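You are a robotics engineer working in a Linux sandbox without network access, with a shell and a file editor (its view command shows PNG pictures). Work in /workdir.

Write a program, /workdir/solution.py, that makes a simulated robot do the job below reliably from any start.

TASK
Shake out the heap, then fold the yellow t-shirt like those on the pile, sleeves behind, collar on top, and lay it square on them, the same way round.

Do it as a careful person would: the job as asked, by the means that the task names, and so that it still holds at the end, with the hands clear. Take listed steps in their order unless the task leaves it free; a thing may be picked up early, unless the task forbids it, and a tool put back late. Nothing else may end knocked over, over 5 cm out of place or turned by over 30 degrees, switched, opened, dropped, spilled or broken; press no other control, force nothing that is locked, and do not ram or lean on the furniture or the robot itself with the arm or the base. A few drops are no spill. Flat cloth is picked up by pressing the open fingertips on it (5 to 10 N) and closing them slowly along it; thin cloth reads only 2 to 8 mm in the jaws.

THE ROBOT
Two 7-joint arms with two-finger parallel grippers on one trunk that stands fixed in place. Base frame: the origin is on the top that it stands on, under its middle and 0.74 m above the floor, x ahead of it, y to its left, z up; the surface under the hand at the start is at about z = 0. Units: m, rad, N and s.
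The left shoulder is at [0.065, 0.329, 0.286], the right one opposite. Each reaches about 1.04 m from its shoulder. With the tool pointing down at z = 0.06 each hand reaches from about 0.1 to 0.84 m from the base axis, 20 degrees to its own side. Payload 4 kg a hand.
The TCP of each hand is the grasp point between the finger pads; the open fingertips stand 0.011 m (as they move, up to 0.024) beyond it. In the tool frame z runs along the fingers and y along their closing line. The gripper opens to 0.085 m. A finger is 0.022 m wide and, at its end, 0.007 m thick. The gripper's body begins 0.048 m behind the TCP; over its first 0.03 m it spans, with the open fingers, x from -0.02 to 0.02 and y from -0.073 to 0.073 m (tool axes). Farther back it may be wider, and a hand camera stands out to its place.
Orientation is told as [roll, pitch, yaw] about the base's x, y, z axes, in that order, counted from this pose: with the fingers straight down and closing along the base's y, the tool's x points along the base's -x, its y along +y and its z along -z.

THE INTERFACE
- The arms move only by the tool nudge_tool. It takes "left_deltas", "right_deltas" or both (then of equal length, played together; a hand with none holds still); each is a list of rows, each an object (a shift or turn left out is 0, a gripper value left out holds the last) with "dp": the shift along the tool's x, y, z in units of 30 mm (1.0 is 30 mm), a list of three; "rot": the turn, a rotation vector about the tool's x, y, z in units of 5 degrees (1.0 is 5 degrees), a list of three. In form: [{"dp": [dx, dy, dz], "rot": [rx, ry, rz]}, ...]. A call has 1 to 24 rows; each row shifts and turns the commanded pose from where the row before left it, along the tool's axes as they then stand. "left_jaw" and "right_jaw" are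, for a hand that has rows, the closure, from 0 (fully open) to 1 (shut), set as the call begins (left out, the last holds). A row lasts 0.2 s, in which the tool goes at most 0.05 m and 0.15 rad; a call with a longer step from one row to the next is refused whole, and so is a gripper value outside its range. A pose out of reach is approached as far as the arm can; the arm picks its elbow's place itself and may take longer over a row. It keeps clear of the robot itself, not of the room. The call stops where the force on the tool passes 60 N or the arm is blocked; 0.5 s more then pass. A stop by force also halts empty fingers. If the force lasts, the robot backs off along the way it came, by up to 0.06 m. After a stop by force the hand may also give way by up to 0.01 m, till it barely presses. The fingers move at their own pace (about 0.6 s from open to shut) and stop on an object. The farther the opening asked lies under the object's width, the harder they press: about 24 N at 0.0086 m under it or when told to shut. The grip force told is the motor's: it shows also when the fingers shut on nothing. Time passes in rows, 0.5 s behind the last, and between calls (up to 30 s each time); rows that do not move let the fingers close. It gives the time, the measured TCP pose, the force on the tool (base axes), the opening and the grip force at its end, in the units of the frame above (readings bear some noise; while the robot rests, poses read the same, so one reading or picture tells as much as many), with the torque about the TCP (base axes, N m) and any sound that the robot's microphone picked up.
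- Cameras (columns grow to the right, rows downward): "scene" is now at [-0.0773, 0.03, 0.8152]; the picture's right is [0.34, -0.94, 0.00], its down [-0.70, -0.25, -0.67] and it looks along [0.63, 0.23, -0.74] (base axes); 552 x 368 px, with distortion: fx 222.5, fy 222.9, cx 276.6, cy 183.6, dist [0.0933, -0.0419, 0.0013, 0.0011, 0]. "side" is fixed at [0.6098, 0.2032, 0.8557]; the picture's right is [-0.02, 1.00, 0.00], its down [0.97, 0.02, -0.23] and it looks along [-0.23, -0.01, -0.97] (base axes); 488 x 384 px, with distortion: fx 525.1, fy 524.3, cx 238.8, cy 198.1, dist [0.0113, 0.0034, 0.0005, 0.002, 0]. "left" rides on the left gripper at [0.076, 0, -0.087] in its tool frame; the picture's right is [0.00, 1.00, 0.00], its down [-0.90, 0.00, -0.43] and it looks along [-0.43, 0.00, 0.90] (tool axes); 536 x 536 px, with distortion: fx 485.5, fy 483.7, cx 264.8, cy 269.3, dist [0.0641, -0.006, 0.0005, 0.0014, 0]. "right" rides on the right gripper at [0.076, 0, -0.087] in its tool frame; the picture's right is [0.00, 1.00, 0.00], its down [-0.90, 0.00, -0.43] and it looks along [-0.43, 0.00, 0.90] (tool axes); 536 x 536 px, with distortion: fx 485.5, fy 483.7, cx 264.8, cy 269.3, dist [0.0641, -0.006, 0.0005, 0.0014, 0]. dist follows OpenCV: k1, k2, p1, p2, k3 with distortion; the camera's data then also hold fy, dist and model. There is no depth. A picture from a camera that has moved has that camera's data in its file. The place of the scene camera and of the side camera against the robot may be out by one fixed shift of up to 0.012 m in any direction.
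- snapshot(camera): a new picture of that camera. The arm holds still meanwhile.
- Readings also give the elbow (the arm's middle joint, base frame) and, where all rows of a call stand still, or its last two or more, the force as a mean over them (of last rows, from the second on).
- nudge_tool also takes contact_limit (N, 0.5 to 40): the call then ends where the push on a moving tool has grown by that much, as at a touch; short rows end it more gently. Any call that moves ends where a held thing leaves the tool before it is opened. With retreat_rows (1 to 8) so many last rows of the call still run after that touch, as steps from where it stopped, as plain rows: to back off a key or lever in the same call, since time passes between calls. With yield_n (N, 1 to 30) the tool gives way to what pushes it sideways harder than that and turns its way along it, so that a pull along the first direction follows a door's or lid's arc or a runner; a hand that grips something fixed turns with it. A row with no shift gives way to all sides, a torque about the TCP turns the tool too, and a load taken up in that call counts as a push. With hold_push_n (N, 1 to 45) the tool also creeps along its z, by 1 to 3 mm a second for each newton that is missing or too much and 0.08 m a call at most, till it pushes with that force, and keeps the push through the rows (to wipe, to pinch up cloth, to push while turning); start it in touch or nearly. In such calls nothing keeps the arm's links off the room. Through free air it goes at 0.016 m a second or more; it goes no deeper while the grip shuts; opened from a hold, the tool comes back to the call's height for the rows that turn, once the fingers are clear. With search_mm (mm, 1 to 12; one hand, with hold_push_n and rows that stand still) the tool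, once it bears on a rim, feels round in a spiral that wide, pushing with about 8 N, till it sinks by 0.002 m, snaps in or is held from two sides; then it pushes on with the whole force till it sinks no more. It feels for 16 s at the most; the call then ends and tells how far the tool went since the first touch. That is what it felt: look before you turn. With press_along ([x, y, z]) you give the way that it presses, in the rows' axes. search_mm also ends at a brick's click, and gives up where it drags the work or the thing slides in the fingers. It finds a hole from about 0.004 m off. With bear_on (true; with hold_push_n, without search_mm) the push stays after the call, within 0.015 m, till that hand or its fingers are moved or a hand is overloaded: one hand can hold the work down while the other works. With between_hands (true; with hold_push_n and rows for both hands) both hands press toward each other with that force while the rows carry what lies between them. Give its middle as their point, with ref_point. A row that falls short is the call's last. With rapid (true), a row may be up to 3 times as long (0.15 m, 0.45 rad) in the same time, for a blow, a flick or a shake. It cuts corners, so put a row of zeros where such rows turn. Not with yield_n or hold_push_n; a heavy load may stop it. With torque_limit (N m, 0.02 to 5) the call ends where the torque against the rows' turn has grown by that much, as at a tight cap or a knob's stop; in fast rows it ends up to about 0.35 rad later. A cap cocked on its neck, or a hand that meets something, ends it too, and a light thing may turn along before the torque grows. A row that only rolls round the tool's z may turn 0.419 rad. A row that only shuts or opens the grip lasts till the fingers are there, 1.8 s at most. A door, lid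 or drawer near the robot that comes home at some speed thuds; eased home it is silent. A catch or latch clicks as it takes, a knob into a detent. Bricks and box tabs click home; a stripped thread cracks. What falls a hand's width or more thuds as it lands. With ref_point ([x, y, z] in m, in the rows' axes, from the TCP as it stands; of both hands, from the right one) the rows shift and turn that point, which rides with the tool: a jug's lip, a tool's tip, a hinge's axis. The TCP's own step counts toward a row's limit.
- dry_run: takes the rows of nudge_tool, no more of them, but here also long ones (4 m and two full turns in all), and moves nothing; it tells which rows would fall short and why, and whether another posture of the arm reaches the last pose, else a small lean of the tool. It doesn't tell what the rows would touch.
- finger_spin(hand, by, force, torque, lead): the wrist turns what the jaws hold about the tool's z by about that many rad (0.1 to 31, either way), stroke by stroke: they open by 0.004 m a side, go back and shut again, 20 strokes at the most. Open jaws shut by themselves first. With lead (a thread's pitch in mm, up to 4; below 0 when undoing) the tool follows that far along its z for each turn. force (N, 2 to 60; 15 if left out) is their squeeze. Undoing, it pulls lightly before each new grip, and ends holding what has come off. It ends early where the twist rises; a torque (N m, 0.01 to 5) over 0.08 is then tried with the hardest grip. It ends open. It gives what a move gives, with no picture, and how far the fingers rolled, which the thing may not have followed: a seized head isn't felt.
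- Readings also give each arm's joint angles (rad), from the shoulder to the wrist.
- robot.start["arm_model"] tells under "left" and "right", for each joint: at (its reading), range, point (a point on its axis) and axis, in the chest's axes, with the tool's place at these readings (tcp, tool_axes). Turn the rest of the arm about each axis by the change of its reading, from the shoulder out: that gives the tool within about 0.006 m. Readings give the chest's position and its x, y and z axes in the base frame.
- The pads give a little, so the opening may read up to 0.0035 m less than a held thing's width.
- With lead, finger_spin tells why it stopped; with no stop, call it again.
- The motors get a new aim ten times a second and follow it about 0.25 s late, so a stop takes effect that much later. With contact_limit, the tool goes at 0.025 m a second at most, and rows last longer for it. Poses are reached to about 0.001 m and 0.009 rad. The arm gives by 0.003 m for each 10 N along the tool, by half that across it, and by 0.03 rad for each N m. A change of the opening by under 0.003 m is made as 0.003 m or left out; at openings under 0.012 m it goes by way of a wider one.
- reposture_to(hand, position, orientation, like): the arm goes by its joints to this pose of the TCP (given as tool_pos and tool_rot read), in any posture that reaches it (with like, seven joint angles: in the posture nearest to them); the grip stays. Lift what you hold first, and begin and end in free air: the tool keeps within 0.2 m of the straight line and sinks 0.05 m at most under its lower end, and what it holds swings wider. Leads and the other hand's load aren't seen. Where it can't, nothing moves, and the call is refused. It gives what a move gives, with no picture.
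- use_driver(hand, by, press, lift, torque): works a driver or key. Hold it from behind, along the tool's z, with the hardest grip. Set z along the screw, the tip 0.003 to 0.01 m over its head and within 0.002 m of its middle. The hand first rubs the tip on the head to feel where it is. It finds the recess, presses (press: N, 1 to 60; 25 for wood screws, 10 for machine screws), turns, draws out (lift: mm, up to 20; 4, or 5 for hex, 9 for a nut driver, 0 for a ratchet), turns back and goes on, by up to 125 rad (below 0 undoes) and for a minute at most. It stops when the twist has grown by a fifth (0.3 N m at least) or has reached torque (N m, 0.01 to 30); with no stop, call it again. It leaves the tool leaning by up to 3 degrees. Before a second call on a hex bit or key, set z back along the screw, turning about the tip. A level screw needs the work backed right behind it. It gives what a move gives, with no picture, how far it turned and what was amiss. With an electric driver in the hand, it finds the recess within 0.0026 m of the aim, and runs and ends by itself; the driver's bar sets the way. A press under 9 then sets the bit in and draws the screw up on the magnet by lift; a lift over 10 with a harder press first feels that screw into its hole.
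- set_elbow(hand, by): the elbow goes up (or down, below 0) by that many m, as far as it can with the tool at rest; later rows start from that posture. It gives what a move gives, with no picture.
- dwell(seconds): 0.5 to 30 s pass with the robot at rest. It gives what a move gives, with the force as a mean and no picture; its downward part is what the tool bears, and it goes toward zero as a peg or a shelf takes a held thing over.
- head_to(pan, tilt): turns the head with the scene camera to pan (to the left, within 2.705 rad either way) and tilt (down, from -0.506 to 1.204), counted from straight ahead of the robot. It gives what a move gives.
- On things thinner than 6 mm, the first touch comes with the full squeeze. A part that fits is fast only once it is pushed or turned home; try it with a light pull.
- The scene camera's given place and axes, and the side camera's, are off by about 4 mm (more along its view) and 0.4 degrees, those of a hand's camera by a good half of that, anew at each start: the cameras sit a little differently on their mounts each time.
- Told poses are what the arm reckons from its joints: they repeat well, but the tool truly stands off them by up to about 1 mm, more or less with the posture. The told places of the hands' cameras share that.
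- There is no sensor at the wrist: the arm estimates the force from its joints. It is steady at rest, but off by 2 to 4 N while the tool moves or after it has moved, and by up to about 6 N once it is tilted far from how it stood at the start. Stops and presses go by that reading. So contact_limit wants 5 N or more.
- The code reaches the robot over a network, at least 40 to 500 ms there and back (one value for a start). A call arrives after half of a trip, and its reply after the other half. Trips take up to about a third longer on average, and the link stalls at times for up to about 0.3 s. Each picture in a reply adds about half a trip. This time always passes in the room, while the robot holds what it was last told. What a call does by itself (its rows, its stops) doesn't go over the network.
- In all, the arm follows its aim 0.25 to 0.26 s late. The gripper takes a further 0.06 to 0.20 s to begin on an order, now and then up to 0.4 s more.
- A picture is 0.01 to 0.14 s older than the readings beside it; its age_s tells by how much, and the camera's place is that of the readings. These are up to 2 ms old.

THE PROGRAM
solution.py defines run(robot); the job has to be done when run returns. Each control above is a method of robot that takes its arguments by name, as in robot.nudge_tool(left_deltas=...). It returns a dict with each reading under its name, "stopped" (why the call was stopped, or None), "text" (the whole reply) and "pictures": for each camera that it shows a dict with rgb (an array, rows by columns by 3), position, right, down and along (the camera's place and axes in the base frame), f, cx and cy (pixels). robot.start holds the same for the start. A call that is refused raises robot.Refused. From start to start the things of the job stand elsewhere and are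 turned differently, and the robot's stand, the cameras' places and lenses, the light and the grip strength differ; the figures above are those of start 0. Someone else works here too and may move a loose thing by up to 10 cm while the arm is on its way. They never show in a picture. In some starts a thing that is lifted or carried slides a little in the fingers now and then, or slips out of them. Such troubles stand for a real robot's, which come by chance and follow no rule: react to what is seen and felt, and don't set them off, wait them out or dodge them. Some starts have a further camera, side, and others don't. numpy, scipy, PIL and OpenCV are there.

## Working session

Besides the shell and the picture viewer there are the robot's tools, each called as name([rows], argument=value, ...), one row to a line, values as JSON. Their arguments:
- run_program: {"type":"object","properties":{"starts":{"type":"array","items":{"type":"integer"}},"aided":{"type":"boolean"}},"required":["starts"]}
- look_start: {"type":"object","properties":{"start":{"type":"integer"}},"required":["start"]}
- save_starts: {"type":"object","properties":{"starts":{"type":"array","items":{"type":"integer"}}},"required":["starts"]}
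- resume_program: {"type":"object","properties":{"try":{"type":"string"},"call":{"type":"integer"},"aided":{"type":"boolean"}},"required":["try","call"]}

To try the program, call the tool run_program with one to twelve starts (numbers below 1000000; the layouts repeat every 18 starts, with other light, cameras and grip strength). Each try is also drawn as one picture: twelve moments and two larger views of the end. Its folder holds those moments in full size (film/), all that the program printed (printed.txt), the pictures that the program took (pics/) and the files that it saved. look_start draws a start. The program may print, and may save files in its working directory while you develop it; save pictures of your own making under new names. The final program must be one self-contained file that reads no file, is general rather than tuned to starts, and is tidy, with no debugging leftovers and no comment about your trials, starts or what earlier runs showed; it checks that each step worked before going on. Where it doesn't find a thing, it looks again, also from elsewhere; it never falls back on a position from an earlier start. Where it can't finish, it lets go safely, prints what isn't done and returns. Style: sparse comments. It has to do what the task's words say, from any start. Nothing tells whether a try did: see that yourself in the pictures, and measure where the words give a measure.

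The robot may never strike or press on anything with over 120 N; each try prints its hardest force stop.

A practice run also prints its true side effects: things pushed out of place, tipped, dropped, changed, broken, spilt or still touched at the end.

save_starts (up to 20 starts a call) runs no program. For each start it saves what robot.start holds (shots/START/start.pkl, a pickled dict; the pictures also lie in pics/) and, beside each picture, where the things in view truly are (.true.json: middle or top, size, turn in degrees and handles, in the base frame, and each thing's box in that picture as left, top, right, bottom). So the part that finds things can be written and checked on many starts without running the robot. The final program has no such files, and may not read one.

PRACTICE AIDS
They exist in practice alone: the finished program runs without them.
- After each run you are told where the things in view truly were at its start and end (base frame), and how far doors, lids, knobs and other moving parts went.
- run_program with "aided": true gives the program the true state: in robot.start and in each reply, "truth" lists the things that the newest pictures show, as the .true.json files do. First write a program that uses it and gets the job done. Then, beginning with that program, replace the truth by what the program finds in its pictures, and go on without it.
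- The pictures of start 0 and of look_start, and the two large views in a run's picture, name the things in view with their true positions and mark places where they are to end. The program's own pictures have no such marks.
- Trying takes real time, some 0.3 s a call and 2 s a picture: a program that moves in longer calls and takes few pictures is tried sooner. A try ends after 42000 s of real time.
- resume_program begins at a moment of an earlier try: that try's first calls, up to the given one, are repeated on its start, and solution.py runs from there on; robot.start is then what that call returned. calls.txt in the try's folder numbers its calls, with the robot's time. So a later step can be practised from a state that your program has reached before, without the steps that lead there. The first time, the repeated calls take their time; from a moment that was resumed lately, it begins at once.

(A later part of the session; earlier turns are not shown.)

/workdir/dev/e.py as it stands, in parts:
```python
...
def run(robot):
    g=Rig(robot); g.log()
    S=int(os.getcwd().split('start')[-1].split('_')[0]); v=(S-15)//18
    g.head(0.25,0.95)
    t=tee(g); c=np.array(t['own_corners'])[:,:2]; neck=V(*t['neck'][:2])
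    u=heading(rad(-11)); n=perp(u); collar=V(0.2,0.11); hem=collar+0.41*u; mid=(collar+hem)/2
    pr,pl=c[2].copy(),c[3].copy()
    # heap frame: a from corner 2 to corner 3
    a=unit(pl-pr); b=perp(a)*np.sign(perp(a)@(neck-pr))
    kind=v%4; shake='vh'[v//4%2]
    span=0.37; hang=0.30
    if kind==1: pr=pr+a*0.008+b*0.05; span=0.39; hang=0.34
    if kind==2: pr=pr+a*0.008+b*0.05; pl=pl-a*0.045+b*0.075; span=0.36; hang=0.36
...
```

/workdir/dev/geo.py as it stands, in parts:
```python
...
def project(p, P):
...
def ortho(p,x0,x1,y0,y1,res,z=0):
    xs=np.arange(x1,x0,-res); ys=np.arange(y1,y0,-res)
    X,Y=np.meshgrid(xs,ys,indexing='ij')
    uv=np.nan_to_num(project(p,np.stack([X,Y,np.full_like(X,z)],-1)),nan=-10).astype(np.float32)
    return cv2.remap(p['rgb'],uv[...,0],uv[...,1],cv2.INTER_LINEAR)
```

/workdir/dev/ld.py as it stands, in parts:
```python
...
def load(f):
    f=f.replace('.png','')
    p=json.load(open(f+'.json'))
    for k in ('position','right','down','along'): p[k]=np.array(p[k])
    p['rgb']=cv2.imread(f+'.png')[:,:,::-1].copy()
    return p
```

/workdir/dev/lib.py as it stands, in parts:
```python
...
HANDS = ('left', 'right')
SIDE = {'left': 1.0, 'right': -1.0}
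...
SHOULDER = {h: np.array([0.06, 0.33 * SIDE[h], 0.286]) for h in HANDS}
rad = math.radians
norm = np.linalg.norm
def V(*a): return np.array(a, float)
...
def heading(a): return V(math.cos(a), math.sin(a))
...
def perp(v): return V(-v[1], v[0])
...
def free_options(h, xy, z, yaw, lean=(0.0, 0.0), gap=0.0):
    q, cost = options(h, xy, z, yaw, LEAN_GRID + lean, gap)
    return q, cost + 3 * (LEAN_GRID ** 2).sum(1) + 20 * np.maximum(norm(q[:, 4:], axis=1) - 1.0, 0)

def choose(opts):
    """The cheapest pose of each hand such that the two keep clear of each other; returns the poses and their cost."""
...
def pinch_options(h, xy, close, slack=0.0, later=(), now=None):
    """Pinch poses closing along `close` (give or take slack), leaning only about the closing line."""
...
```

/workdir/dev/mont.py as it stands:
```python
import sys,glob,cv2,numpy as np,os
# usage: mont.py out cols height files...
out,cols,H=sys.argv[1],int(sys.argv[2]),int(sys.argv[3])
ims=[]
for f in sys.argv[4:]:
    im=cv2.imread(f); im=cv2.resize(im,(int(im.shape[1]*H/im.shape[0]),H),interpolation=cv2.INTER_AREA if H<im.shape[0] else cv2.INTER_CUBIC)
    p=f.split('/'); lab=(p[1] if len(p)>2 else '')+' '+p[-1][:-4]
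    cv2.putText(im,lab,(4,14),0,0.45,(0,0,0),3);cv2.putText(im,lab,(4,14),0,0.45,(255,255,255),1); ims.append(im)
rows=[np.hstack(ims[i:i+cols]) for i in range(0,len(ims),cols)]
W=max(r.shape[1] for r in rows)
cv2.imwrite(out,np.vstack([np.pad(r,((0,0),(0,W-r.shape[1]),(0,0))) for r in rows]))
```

View /workdir/dev/v/a.png

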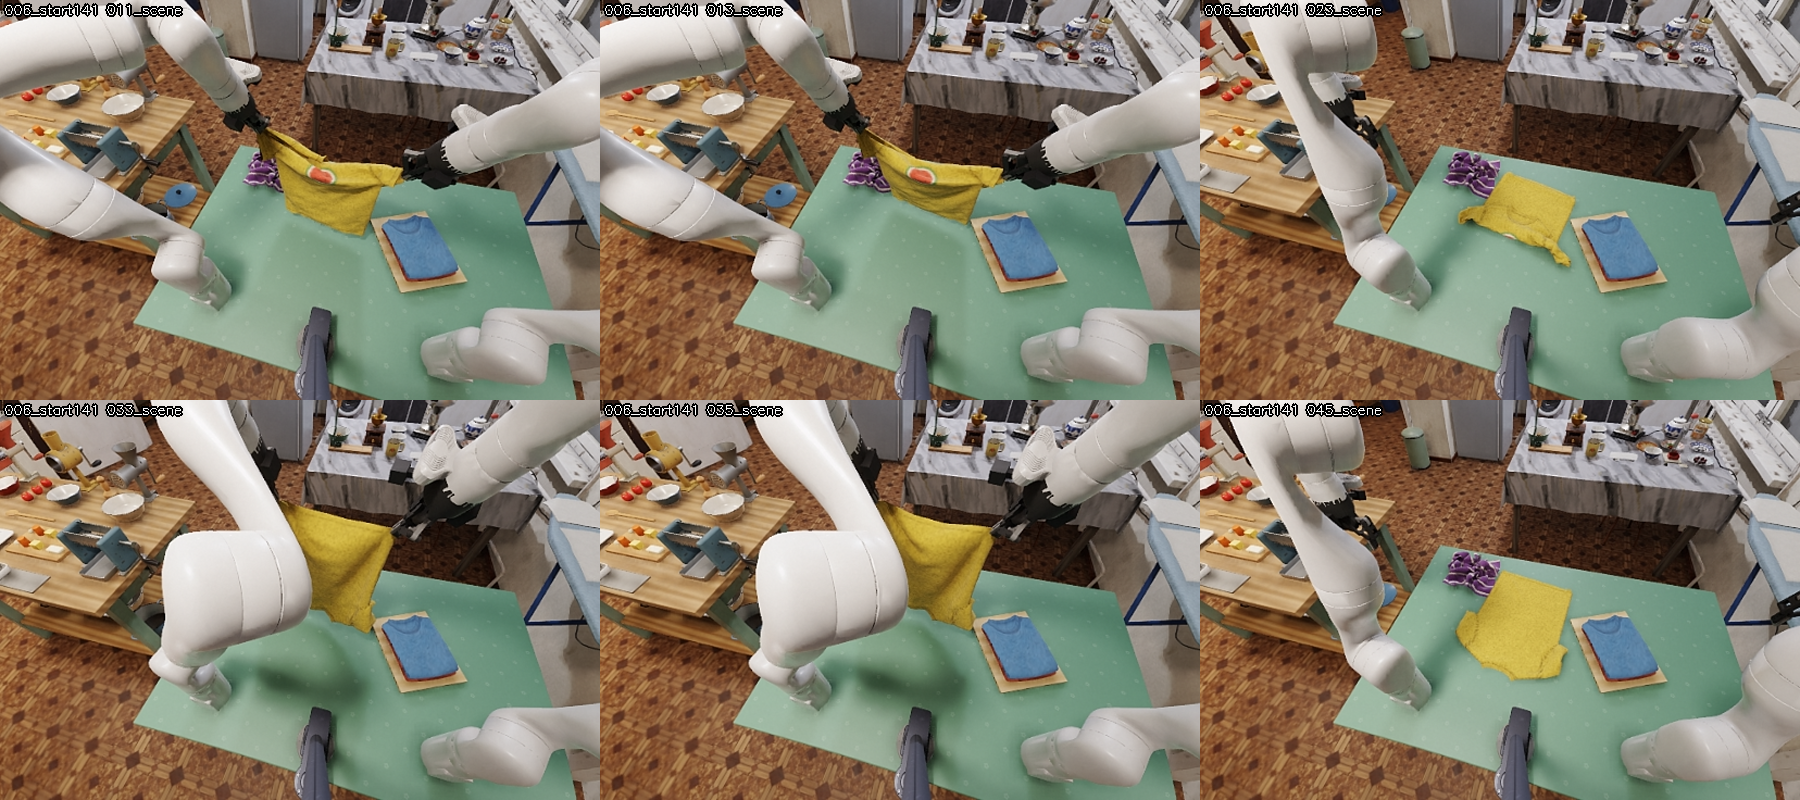

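```bash
cd /workdir/dev; cat > lay.py <<'E'
import json,glob,math,numpy as np
def truth(s):
    T={}
    for g in sorted(glob.glob(f'/workdir/shots/{s}/pics/*.true.json')):
        j=json.load(open(g)); j=j if isinstance(j,list) else j.get('things',j)
        for t in j: T[t['name']]=t
    return T
E
python3 - <<'E'
from lay import *; from geo import *; from ld import *
ims=[]
for s in range(18):
    T=truth(s); y=T['yellow t-shirt']; c=np.array(y['own_corners']); a=c[3]-c[2]; b=T['folded blue t-shirt']
    yaw=[v for k,v in b.items() if 'yaw' in k or 'turn' in k][0]
    print(s,'heap',y['centre'][:2],'a%.0f'%math.degrees(math.atan2(a[1],a[0])),'pile',b['centre'][:2],yaw+90,[(k,T[k]['centre'][:2]) for k in T if 'shirt' not in k and 'board' not in k])
    p=load(f'../shots/{s}/pics/000_scene'); res=0.004
    im=ortho(p,-0.1,0.95,-0.55,0.7,res)[:,:,::-1].copy()
    px=lambda x,y:(int((0.7-y)/res),int((0.95-x)/res))
    for sy in (0.33,-0.33):
        cv2.circle(im,px(0.06,sy),int(0.72/res),(0,0,255),1); cv2.circle(im,px(0.06,sy),int(0.05/res),(0,0,255),1)
    cv2.putText(im,str(s),(4,18),0,0.6,(255,255,255),2); ims.append(im)
cv2.imwrite('v/a.png',np.vstack([np.hstack(ims[i:i+6]) for i in (0,6,12)]))
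E
```

```text
0 heap [0.596, 0.236] a129 pile [0.349, -0.026] 27.0 [('purple towel', [0.598, 0.523])]
1 heap [0.505, 0.145] a62 pile [0.195, 0.133] -25.0 [('purple towel', [0.722, 0.301])]
2 heap [0.588, -0.22] a36 pile [0.296, -0.019] 246.0 []
3 heap [0.502, 0.165] a112 pile [0.254, -0.148] 2.0 [('purple towel', [0.498, 0.424])]
4 heap [0.593, 0.155] a127 pile [0.332, -0.181] 26.0 [('purple towel', [0.598, 0.423])]
5 heap [0.435, 0.199] a126 pile [0.224, -0.115] -13.0 [('purple towel', [0.498, 0.474])]
6 heap [0.563, 0.059] a121 pile [0.333, -0.216] 13.0 [('purple towel', [0.598, 0.323])]
7 heap [0.522, 0.073] a128 pile [0.271, -0.216] 10.0 [('purple towel', [0.548, 0.323])]
8 heap [0.568, -0.01] a111 pile [0.35, -0.243] 22.0 [('purple towel', [0.598, 0.273])]
9 heap [0.51, 0.068] a118 pile [0.284, -0.182] -17.0 [('purple towel', [0.548, 0.323])]
10 heap [0.595, 0.055] a108 pile [0.337, -0.235] 18.0 [('purple towel', [0.598, 0.323])]
11 heap [0.542, 0.046] a142 pile [0.333, -0.255] 2.0 [('purple towel', [0.598, 0.324])]
12 heap [0.619, 0.149] a118 pile [0.325, -0.081] -19.0 [('purple towel', [0.598, 0.424])]
13 heap [0.584, 0.171] a113 pile [0.357, -0.164] 31.0 [('purple towel', [0.598, 0.423])]
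14 heap [0.479, 0.248] a131 pile [0.223, -0.025] 3.0 [('purple towel', [0.498, 0.523])]
15 heap [0.576, 0.07] a124 pile [0.37, -0.275] 25.0 [('purple towel', [0.598, 0.323])]
16 heap [0.616, -0.087] a123 pile [0.362, -0.233] -19.0 []
17 heap [0.545, -0.063] a130 pile [0.363, -0.31] -22.0 [('purple towel', [0.598, 0.223])]
```

View /workdir/dev/v/a.png

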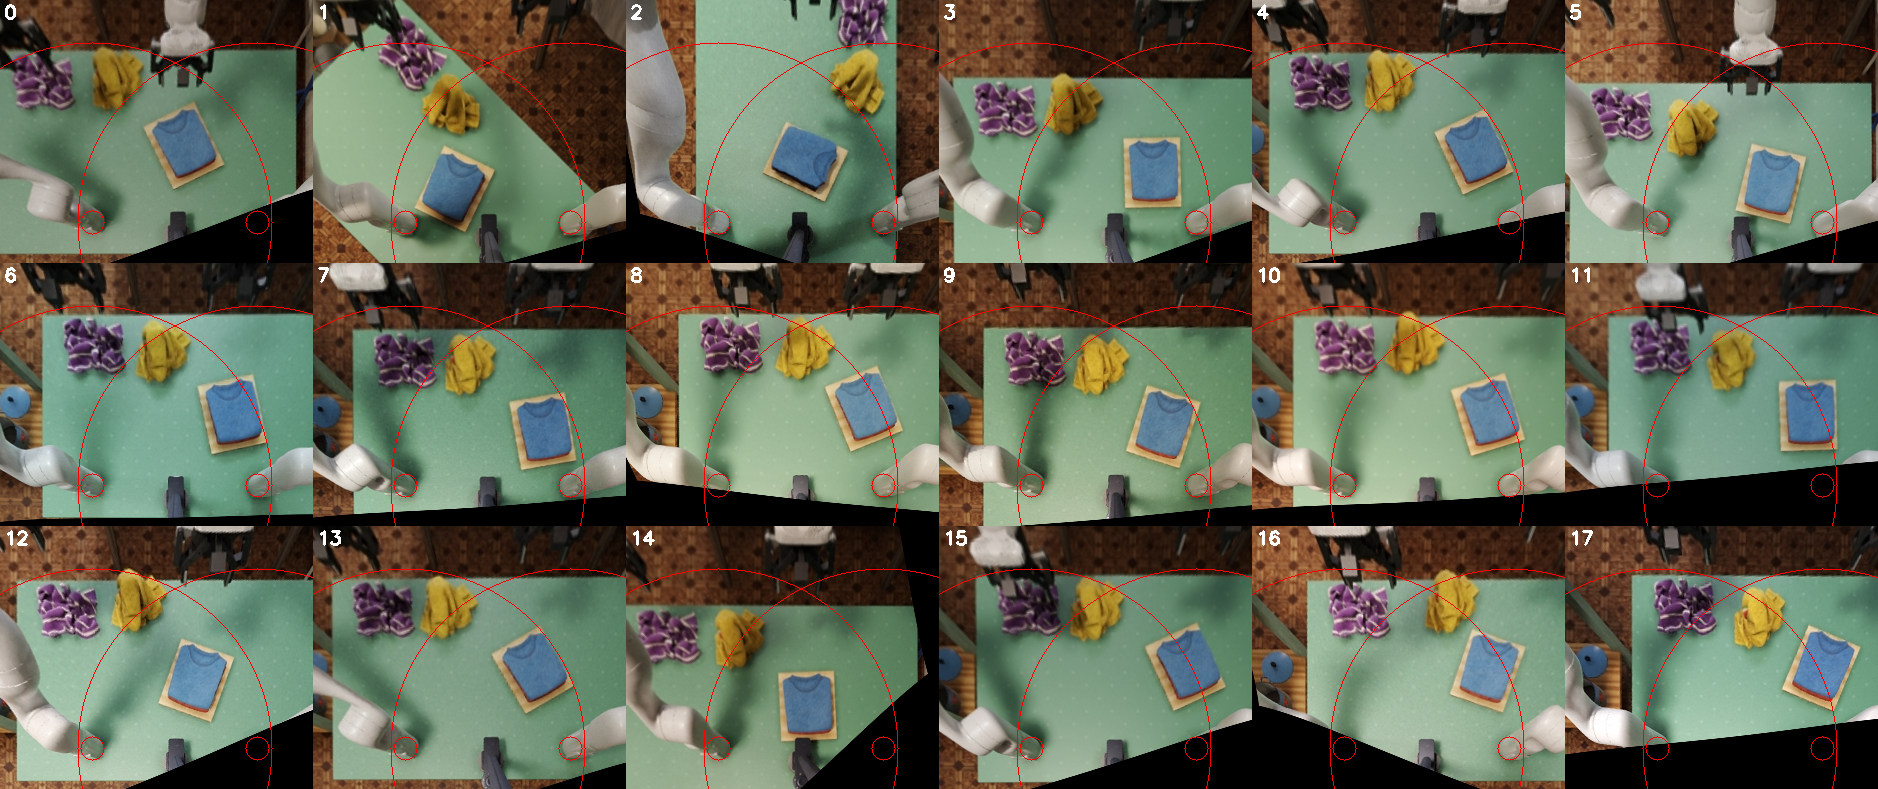

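```bash
cd /workdir/dev; cat > p1.py <<'E'
exec(open('lib.py').read())
from lay import *; from geo import *; from ld import *
import sys
res=0.01
def free_map(s):
    T=truth(s)
    seen=None
    X,Y=np.meshgrid(np.arange(1.0,-0.2,-res),np.arange(0.8,-0.7,-res),indexing='ij')
    g=np.zeros(X.shape,bool)
    for cam in ('scene','side'):
        im=ortho(load(f'../shots/{s}/pics/000_{cam}'),-0.2,1.0,-0.7,0.8,res).astype(float)
        g|=(im[...,1]>im[...,0]*1.08)&(im[...,1]>im[...,2]*1.03)
    g=cv2.morphologyEx(g.astype(np.uint8),cv2.MORPH_OPEN,np.ones((3,3)))
    n,lab,st,_=cv2.connectedComponentsWithStats(g); g=lab==1+st[1:,4].argmax()
    hull=cv2.convexHull(np.argwhere(g)[:,::-1].astype(np.int32)); table=np.zeros(X.shape,np.uint8); cv2.fillConvexPoly(table,hull,1)
    cost=np.where(table>0,0.0,1.0)
    b=T['folded blue t-shirt']; yaw=rad([v for k,v in b.items() if 'yaw' in k or 'turn' in k][0]+90)
    P=np.stack([X,Y],-1)-b['centre'][:2]; a=P@heading(yaw); c=P@perp(heading(yaw))
    cost[(abs(a)<0.135)&(abs(c)<0.11)]=0.7; cost[(abs(a)<0.12)&(abs(c)<0.1)]=2
    tw=T['purple towel']['centre'] if 'purple towel' in T else {2:(0.82,-0.25),16:(0.598,0.273)}[s]
    cost[np.maximum(abs(X-tw[0]),abs(Y-tw[1]))<0.115]=2
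    for h in HANDS: cost[np.hypot(X-0.06,Y-SHOULDER[h][1])<0.06]=4
    cost[(X<0.11)&(abs(Y)<0.05)]=4
    return cost,X,Y
def pc(h,p,d,slack): return pinch_options(h,p,d,slack)[1].min()
def pair(pa,pb,d,slack):
    return min(choose({'left':pinch_options('left',x,d,slack),'right':pinch_options('right',y,d,slack)})[1] for x,y in((pa,pb),(pb,pa)))
# shirt frame: s along collar->hem (0..0.44), t lateral
FOOT=np.array([(s,t) for s in np.arange(0.01,0.44,0.02) for t in np.arange(-0.21,0.211,0.02) if (abs(t)<0.165 or s<0.19) and s>(abs(t)-0.055)*0.35])
WT=np.where(abs(FOOT[:,1])<0.165,1,0.5)
def at(c,th,s,t): u=heading(th); return c+(s-0.22)*u+t*perp(u)
def costs(c,th):
    u=heading(th); n=perp(u); r={}
    P=lambda s,t: at(c,th,s,t)
    r['one']=[min(pc(h,P(s,k*t),n,0.4) for h in HANDS) for k in(1,-1) for s,t in((0.09,0.19),(0.42,0.145))]
    r['two']=[pair(P(0.09,k*0.19),P(0.42,k*0.145),n,0.4) for k in(1,-1)]
    r['sh']=[pair(P(0.02,0.07),P(0.02,-0.07),u,0.4)]
    r['pk']=[pair(P(0.43,0.07),P(0.43,-0.07),u,0.4)]
    r['lay']=[choose({h:free_options(h,P(0.43,SIDE[h]*0.14),0.005,th+SIDE[h]*(math.pi/2),-0.3*u) for h in HANDS})[1]]
    return r
if __name__=='__main__':
  ims=[]
  for s in map(int,sys.argv[1:]):
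    cost,X,Y=free_map(s); C=[]
    for th in np.radians(np.arange(-90,91,10)):
        u=heading(th); off=(FOOT[:,:1]-0.22)*u+FOOT[:,1:]*perp(u)
        for x in np.arange(0.2,0.7,0.02):
            for y in np.arange(-0.4,0.5,0.02):
                p=off+(x,y); i=np.clip(np.round((1.0-p[:,0])/res).astype(int),0,119); j=np.clip(np.round((0.8-p[:,1])/res).astype(int),0,149)
                o=(cost[i,j]*WT).sum()*4
                far=max(norm(at(V(x,y),th,a,b)-SHOULDER[h][:2]) for h in HANDS for a,b in((0.02,SIDE[h]*0.07),(0.43,SIDE[h]*0.1)))
                if o<150: C.append((o/15+max(far-0.7,0)*15,o,x,y,th))
    C.sort(); R=[]
    for k,o,x,y,th in C[:400:max(1,min(len(C),400)//60)]:
        r=costs(V(x,y),th); R.append((o/15+sum(r['one'])+r['sh'][0]+r['lay'][0],o,x,y,th,r))
    R.sort(key=lambda v:v[0]); R2=sorted(R,key=lambda v:v[0]+sum(v[5]['two'])+v[5]['pk'][0])
    im=cv2.resize((255-np.clip(cost*90,0,230)).astype(np.uint8),None,fx=2,fy=2,interpolation=0); im=cv2.cvtColor(im,cv2.COLOR_GRAY2BGR)
    for r,col in((R[0],(0,0,255)),(R2[0],(255,0,0))):
        print(s,'%.1f over%.0f (%.2f,%.2f) %.0f'%(*r[:4],math.degrees(r[4])),{k:np.round(v,1).tolist() for k,v in r[5].items()})
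        O=[(0,.055),(0.055,.21),(.19,.2),(.19,.16),(.44,.16)]; O=O+[(a,-b) for a,b in O[::-1]]
        p=np.array([at(V(r[2],r[3]),r[4],a,b) for a,b in O]); cv2.polylines(im,[np.int32(np.c_[(0.8-p[:,1])/res*2,(1-p[:,0])/res*2])],True,col,1)
    cv2.putText(im,str(s),(4,18),0,0.6,(0,128,0),2); ims.append(im)
  while len(ims)%6: ims.append(ims[0]*0)
  cv2.imwrite('v/a.png',np.vstack([np.hstack(ims[i:i+6]) for i in range(0,len(ims),6)]))
E
time python3 p1.py $(seq 0 17)
```

```text
0 0.7 over8 (0.38,0.30) -30 {'one': [0.0, 0.0, 0.0, 0.0], 'two': [15.3, 0.1], 'sh': [0.2], 'pk': [0.1], 'lay': [0.0]}
0 5.3 over67 (0.34,0.34) -60 {'one': [0.0, 0.0, 0.0, 0.0], 'two': [0.5, 1.1], 'sh': [0.8], 'pk': [0.1], 'lay': [0.0]}
1 0.4 over0 (0.38,0.42) -20 {'one': [0.0, 0.0, 0.0, 0.0], 'two': [86.4, 0.3], 'sh': [0.2], 'pk': [0.4], 'lay': [0.2]}
1 3.4 over16 (0.38,0.40) -60 {'one': [0.0, 0.0, 0.2, 0.0], 'two': [2.3, 1.1], 'sh': [2.0], 'pk': [0.1], 'lay': [0.1]}
2 1.1 over4 (0.54,0.18) -60 {'one': [0.0, 0.2, 0.0, 0.0], 'two': [10.8, 0.0], 'sh': [0.1], 'pk': [0.4], 'lay': [0.5]}
2 2.0 over11 (0.58,0.08) -90 {'one': [0.2, 0.0, 0.0, 0.0], 'two': [0.2, 0.0], 'sh': [0.3], 'pk': [0.2], 'lay': [0.8]}
3 1.5 over0 (0.34,0.16) -20 {'one': [0.1, 0.0, 0.0, 0.0], 'two': [0.6, 0.0], 'sh': [1.4], 'pk': [0.0], 'lay': [0.0]}
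3 1.5 over0 (0.34,0.16) -20 {'one': [0.1, 0.0, 0.0, 0.0], 'two': [0.6, 0.0], 'sh': [1.4], 'pk': [0.0], 'lay': [0.0]}
4 0.4 over0 (0.38,0.20) -30 {'one': [0.0, 0.0, 0.0, 0.0], 'two': [1.2, 0.0], 'sh': [0.4], 'pk': [0.1], 'lay': [0.0]}
4 0.9 over11 (0.34,0.20) -50 {'one': [0.0, 0.0, 0.0, 0.0], 'two': [0.0, 0.2], 'sh': [0.2], 'pk': [0.1], 'lay': [0.0]}
5 2.4 over8 (0.32,0.20) -20 {'one': [0.2, 0.0, 0.0, 0.0], 'two': [0.9, 0.0], 'sh': [1.7], 'pk': [0.0], 'lay': [0.0]}
5 2.4 over24 (0.36,0.14) -30 {'one': [0.0, 0.0, 0.0, 0.0], 'two': [0.3, 0.0], 'sh': [0.8], 'pk': [0.1], 'lay': [0.0]}
6 0.4 over4 (0.30,0.16) -70 {'one': [0.0, 0.0, 0.0, 0.0], 'two': [0.0, 0.6], 'sh': [0.1], 'pk': [0.1], 'lay': [0.0]}
6 0.5 over0 (0.30,0.16) -50 {'one': [0.0, 0.0, 0.0, 0.0], 'two': [0.0, 0.0], 'sh': [0.5], 'pk': [0.1], 'lay': [0.0]}
7 1.6 over4 (0.34,0.08) -20 {'one': [0.0, 0.0, 0.0, 0.0], 'two': [0.1, 0.0], 'sh': [1.4], 'pk': [0.0], 'lay': [0.0]}
7 1.6 over4 (0.34,0.08) -20 {'one': [0.0, 0.0, 0.0, 0.0], 'two': [0.1, 0.0], 'sh': [1.4], 'pk': [0.0], 'lay': [0.0]}
8 0.3 over0 (0.28,0.12) -80 {'one': [0.0, 0.0, 0.0, 0.0], 'two': [0.0, 1.1], 'sh': [0.1], 'pk': [0.0], 'lay': [0.2]}
8 0.4 over4 (0.30,0.10) -70 {'one': [0.0, 0.0, 0.0, 0.0], 'two': [0.0, 0.4], 'sh': [0.1], 'pk': [0.1], 'lay': [0.1]}
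9 2.2 over26 (0.30,0.16) -50 {'one': [0.0, 0.0, 0.0, 0.0], 'two': [0.0, 0.0], 'sh': [0.5], 'pk': [0.1], 'lay': [0.0]}
9 2.2 over26 (0.30,0.16) -50 {'one': [0.0, 0.0, 0.0, 0.0], 'two': [0.0, 0.0], 'sh': [0.5], 'pk': [0.1], 'lay': [0.0]}
10 0.2 over0 (0.30,0.16) -60 {'one': [0.0, 0.0, 0.0, 0.0], 'two': [0.0, 0.2], 'sh': [0.2], 'pk': [0.1], 'lay': [0.0]}
10 0.2 over0 (0.30,0.16) -60 {'one': [0.0, 0.0, 0.0, 0.0], 'two': [0.0, 0.2], 'sh': [0.2], 'pk': [0.1], 'lay': [0.0]}
11 0.2 over0 (0.28,0.14) -70 {'one': [0.0, 0.0, 0.0, 0.0], 'two': [0.0, 0.6], 'sh': [0.1], 'pk': [0.0], 'lay': [0.1]}
11 0.2 over0 (0.34,0.14) -50 {'one': [0.0, 0.0, 0.0, 0.0], 'two': [0.0, 0.0], 'sh': [0.2], 'pk': [0.1], 'lay': [0.0]}
12 0.9 over3 (0.34,0.22) -30 {'one': [0.0, 0.0, 0.0, 0.0], 'two': [1.0, 0.0], 'sh': [0.7], 'pk': [0.1], 'lay': [0.0]}
12 0.9 over3 (0.34,0.22) -30 {'one': [0.0, 0.0, 0.0, 0.0], 'two': [1.0, 0.0], 'sh': [0.7], 'pk': [0.1], 'lay': [0.0]}
13 0.8 over0 (0.40,0.16) -20 {'one': [0.0, 0.0, 0.0, 0.0], 'two': [1.0, 0.0], 'sh': [0.8], 'pk': [0.0], 'lay': [0.0]}
13 0.8 over0 (0.40,0.16) -20 {'one': [0.0, 0.0, 0.0, 0.0], 'two': [1.0, 0.0], 'sh': [0.8], 'pk': [0.0], 'lay': [0.0]}
14 1.3 over5 (0.34,0.26) -20 {'one': [0.0, 0.0, 0.0, 0.0], 'two': [3.0, 0.0], 'sh': [0.9], 'pk': [0.1], 'lay': [0.0]}
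14 1.3 over5 (0.34,0.26) -20 {'one': [0.0, 0.0, 0.0, 0.0], 'two': [3.0, 0.0], 'sh': [0.9], 'pk': [0.1], 'lay': [0.0]}
15 0.2 over0 (0.30,0.14) -60 {'one': [0.0, 0.0, 0.0, 0.0], 'two': [0.0, 0.2], 'sh': [0.2], 'pk': [0.1], 'lay': [0.0]}
15 0.2 over0 (0.44,0.06) -10 {'one': [0.0, 0.0, 0.0, 0.0], 'two': [0.2, 0.0], 'sh': [0.2], 'pk': [0.0], 'lay': [0.0]}
16 0.6 over6 (0.28,0.12) -70 {'one': [0.0, 0.0, 0.0, 0.0], 'two': [0.0, 0.7], 'sh': [0.1], 'pk': [0.1], 'lay': [0.1]}
16 0.6 over6 (0.28,0.12) -70 {'one': [0.0, 0.0, 0.0, 0.0], 'two': [0.0, 0.7], 'sh': [0.1], 'pk': [0.1], 'lay': [0.1]}
17 0.3 over0 (0.28,0.10) -70 {'one': [0.0, 0.0, 0.0, 0.0], 'two': [0.0, 0.5], 'sh': [0.1], 'pk': [0.1], 'lay': [0.1]}
17 0.5 over0 (0.34,0.00) -20 {'one': [0.0, 0.0, 0.0, 0.0], 'two': [0.0, 0.0], 'sh': [0.5], 'pk': [0.0], 'lay': [0.0]}
real	4m16.103s
user	3m44.645s
sys	0m31.468s
```

View /workdir/dev/v/a.png

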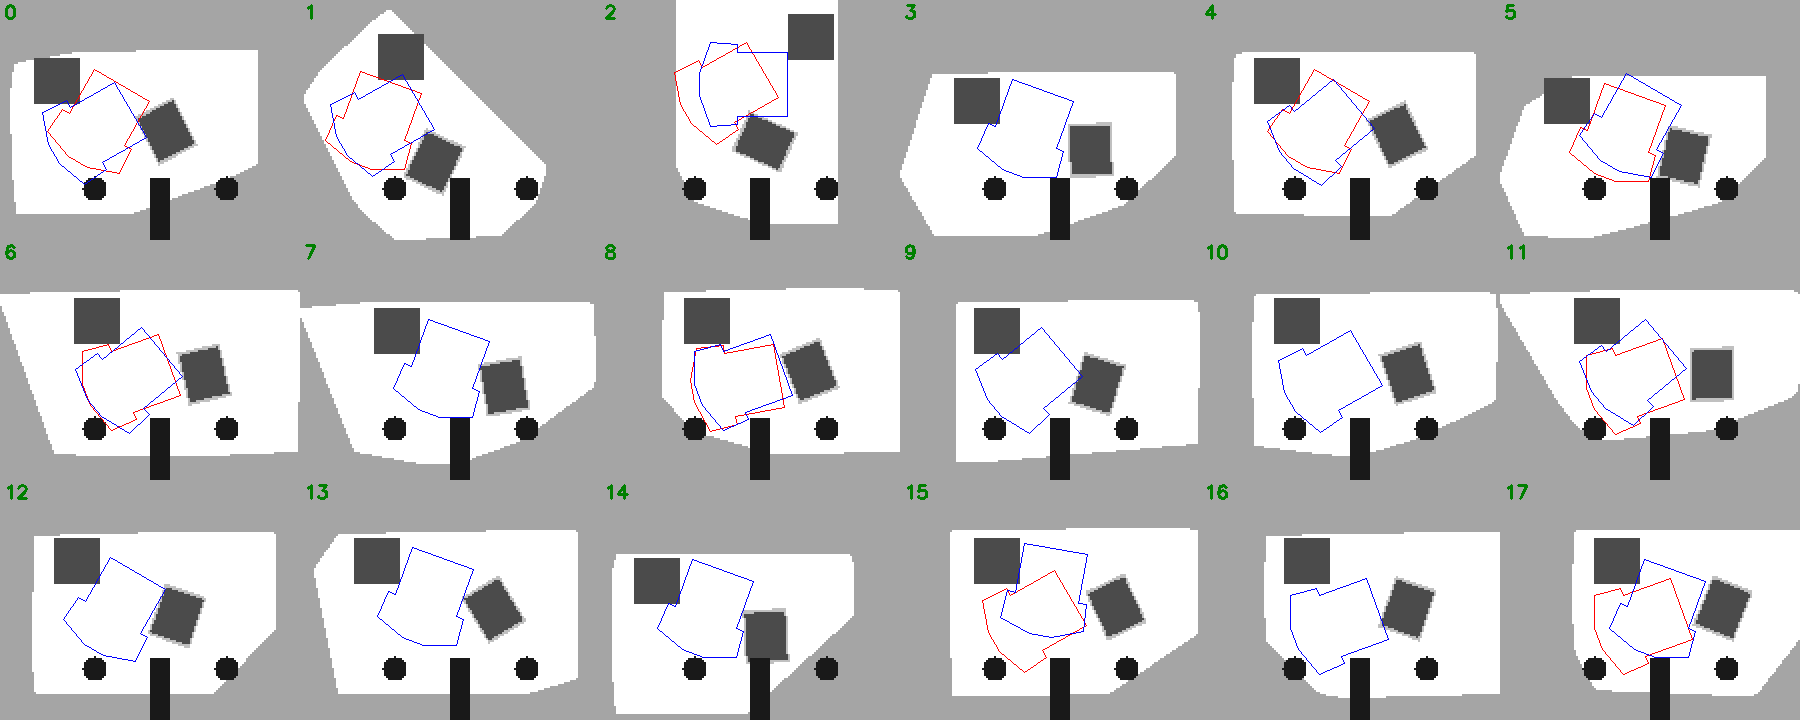

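```bash
cd /workdir; ls runs/006_start51/film | head -20; python3 dev/mont.py dev/v/a.png 4 420 $(ls runs/006_start51/film/* | sed -n '4p;11p') runs/006_start141/pics/020_left.png  runs/006_start141/pics/021_right.png
```

```text
00_0s.png
01_13s.png
02_21s.png
03_31s.png
04_43s.png
05_50s.png
06_55s.png
07_70s.png
08_80s.png
09_92s.png
10_109s.png
11_114s.png
```

View /workdir/dev/v/a.png

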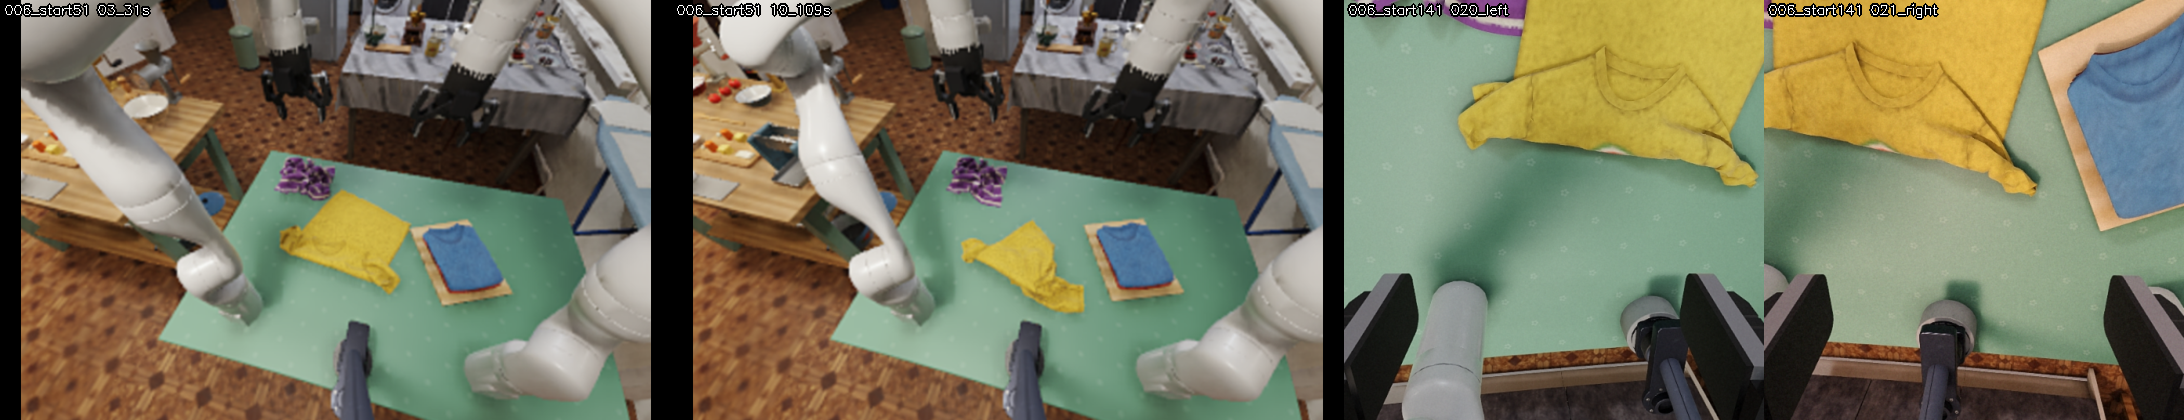

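```bash
cd /workdir/dev; cat > c1.py <<'E'
from lay import *; from geo import *; from ld import *
import collections
S=collections.defaultdict(list)
def samp(p,P):
    uv=project(p,P); H,W=p['rgb'].shape[:2]
    ok=np.isfinite(uv).all(1)&(uv[:,0]>2)&(uv[:,0]<W-3)&(uv[:,1]>2)&(uv[:,1]<H-3)
    hsv=cv2.cvtColor(cv2.GaussianBlur(p['rgb'],(0,0),0.8).astype(np.float32)/255,cv2.COLOR_RGB2HSV)
    uv=uv[ok].round().astype(int); return hsv[uv[:,1],uv[:,0]]
g=np.stack(np.meshgrid(np.linspace(-1,1,15),np.linspace(-1,1,15)),-1).reshape(-1,2)
files=[(s,f) for s in range(18) for f in glob.glob(f'../shots/{s}/pics/000_*.png')]+[(15,f) for f in glob.glob('../runs/006*/pics/000_*.png')]
for s,f in files:
    T=truth(s); p=load(f)
    y=T['yellow t-shirt']['centre']; b=T['folded blue t-shirt']['centre']; w=T['washing board']
    a=math.radians([v for k,v in w.items() if 'yaw' in k or 'turn' in k][0]); e=np.array([math.cos(a),math.sin(a)]); n=np.array([-e[1],e[0]])
    R={'yellow':np.c_[g*0.045+y[:2],np.full(225,0.05)],'blue':np.c_[g*0.07+b[:2],np.full(225,0.052)],
       'wood':np.array([[*(w['centre'][:2]+n*0.127+e*t),0.01] for t in np.linspace(-.09,.09,30)]+[[*(w['centre'][:2]-n*0.127+e*t),0.01] for t in np.linspace(-.09,.09,30)]),
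       'table':np.c_[g*0.05+((0.3,0.2) if s not in(1,) else (0.4,0.4)),np.zeros(225)]}
    for k,P in R.items():
        v=samp(p,P)
        if k=='wood': v=v[(v[:,0]<60)&(v[:,0]>15)&(v[:,2]>0.45)]
        if k=='yellow': v=v[(v[:,1]>0.3)&(v[:,0]<80)]
        if k=='table': v=v[(v[:,0]>70)&(v[:,0]<190)]
        if len(v)>12: S[k].append(np.r_[np.percentile(v,[10,50,90],axis=0).T.ravel()])
np.set_printoptions(precision=2,suppress=True,linewidth=150)
for k,v in S.items():
    v=np.array(v); print(k,len(v),'  H10 50 90 | S | V'); print(np.percentile(v,[0,5,50,95,100],axis=0))
E
python3 c1.py
```

```text
yellow 109   H10 50 90 | S | V
[[20.83 37.57 40.04  0.36  0.57  0.66  0.05  0.39  0.55]
 [33.59 39.12 42.82  0.53  0.69  0.76  0.19  0.48  0.6 ]
 [39.01 44.58 46.74  0.71  0.76  0.82  0.42  0.64  0.73]
 [43.39 48.3  50.01  0.78  0.82  0.89  0.63  0.79  0.86]
 [49.84 52.37 53.22  0.79  0.84  0.93  0.72  0.97  1.  ]]
blue 80   H10 50 90 | S | V
[[  8.04 115.   203.77   0.02   0.07   0.37   0.07   0.45   0.48]
 [ 59.   203.66 207.12   0.04   0.29   0.41   0.1    0.49   0.53]
 [206.32 208.05 210.     0.43   0.46   0.49   0.53   0.6    0.62]
 [209.63 211.04 213.16   0.5    0.53   0.57   0.64   0.71   0.73]
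 [210.42 212.15 270.     0.53   0.55   0.58   0.7    0.83   0.93]]
wood 78   H10 50 90 | S | V
[[20.   30.   30.81  0.04  0.23  0.27  0.48  0.54  0.65]
 [32.01 35.32 35.92  0.09  0.29  0.32  0.52  0.6   0.68]
 [38.28 39.52 41.38  0.28  0.36  0.41  0.7   0.75  0.8 ]
 [42.65 44.84 51.68  0.41  0.46  0.53  0.9   0.91  0.95]
 [50.   56.47 58.7   0.48  0.5   0.59  0.93  0.94  0.97]]
table 82   H10 50 90 | S | V
[[ 75.    91.76  94.29   0.05   0.1    0.14   0.11   0.35   0.49]
 [ 92.01  98.71 101.31   0.11   0.15   0.16   0.28   0.43   0.55]
 [121.5  126.1  130.42   0.19   0.2    0.21   0.61   0.65   0.67]
 [149.9  151.58 153.32   0.26   0.29   0.32   0.72   0.75   0.8 ]
 [153.33 154.29 180.     0.3    0.33   0.35   0.74   1.     1.  ]]
```

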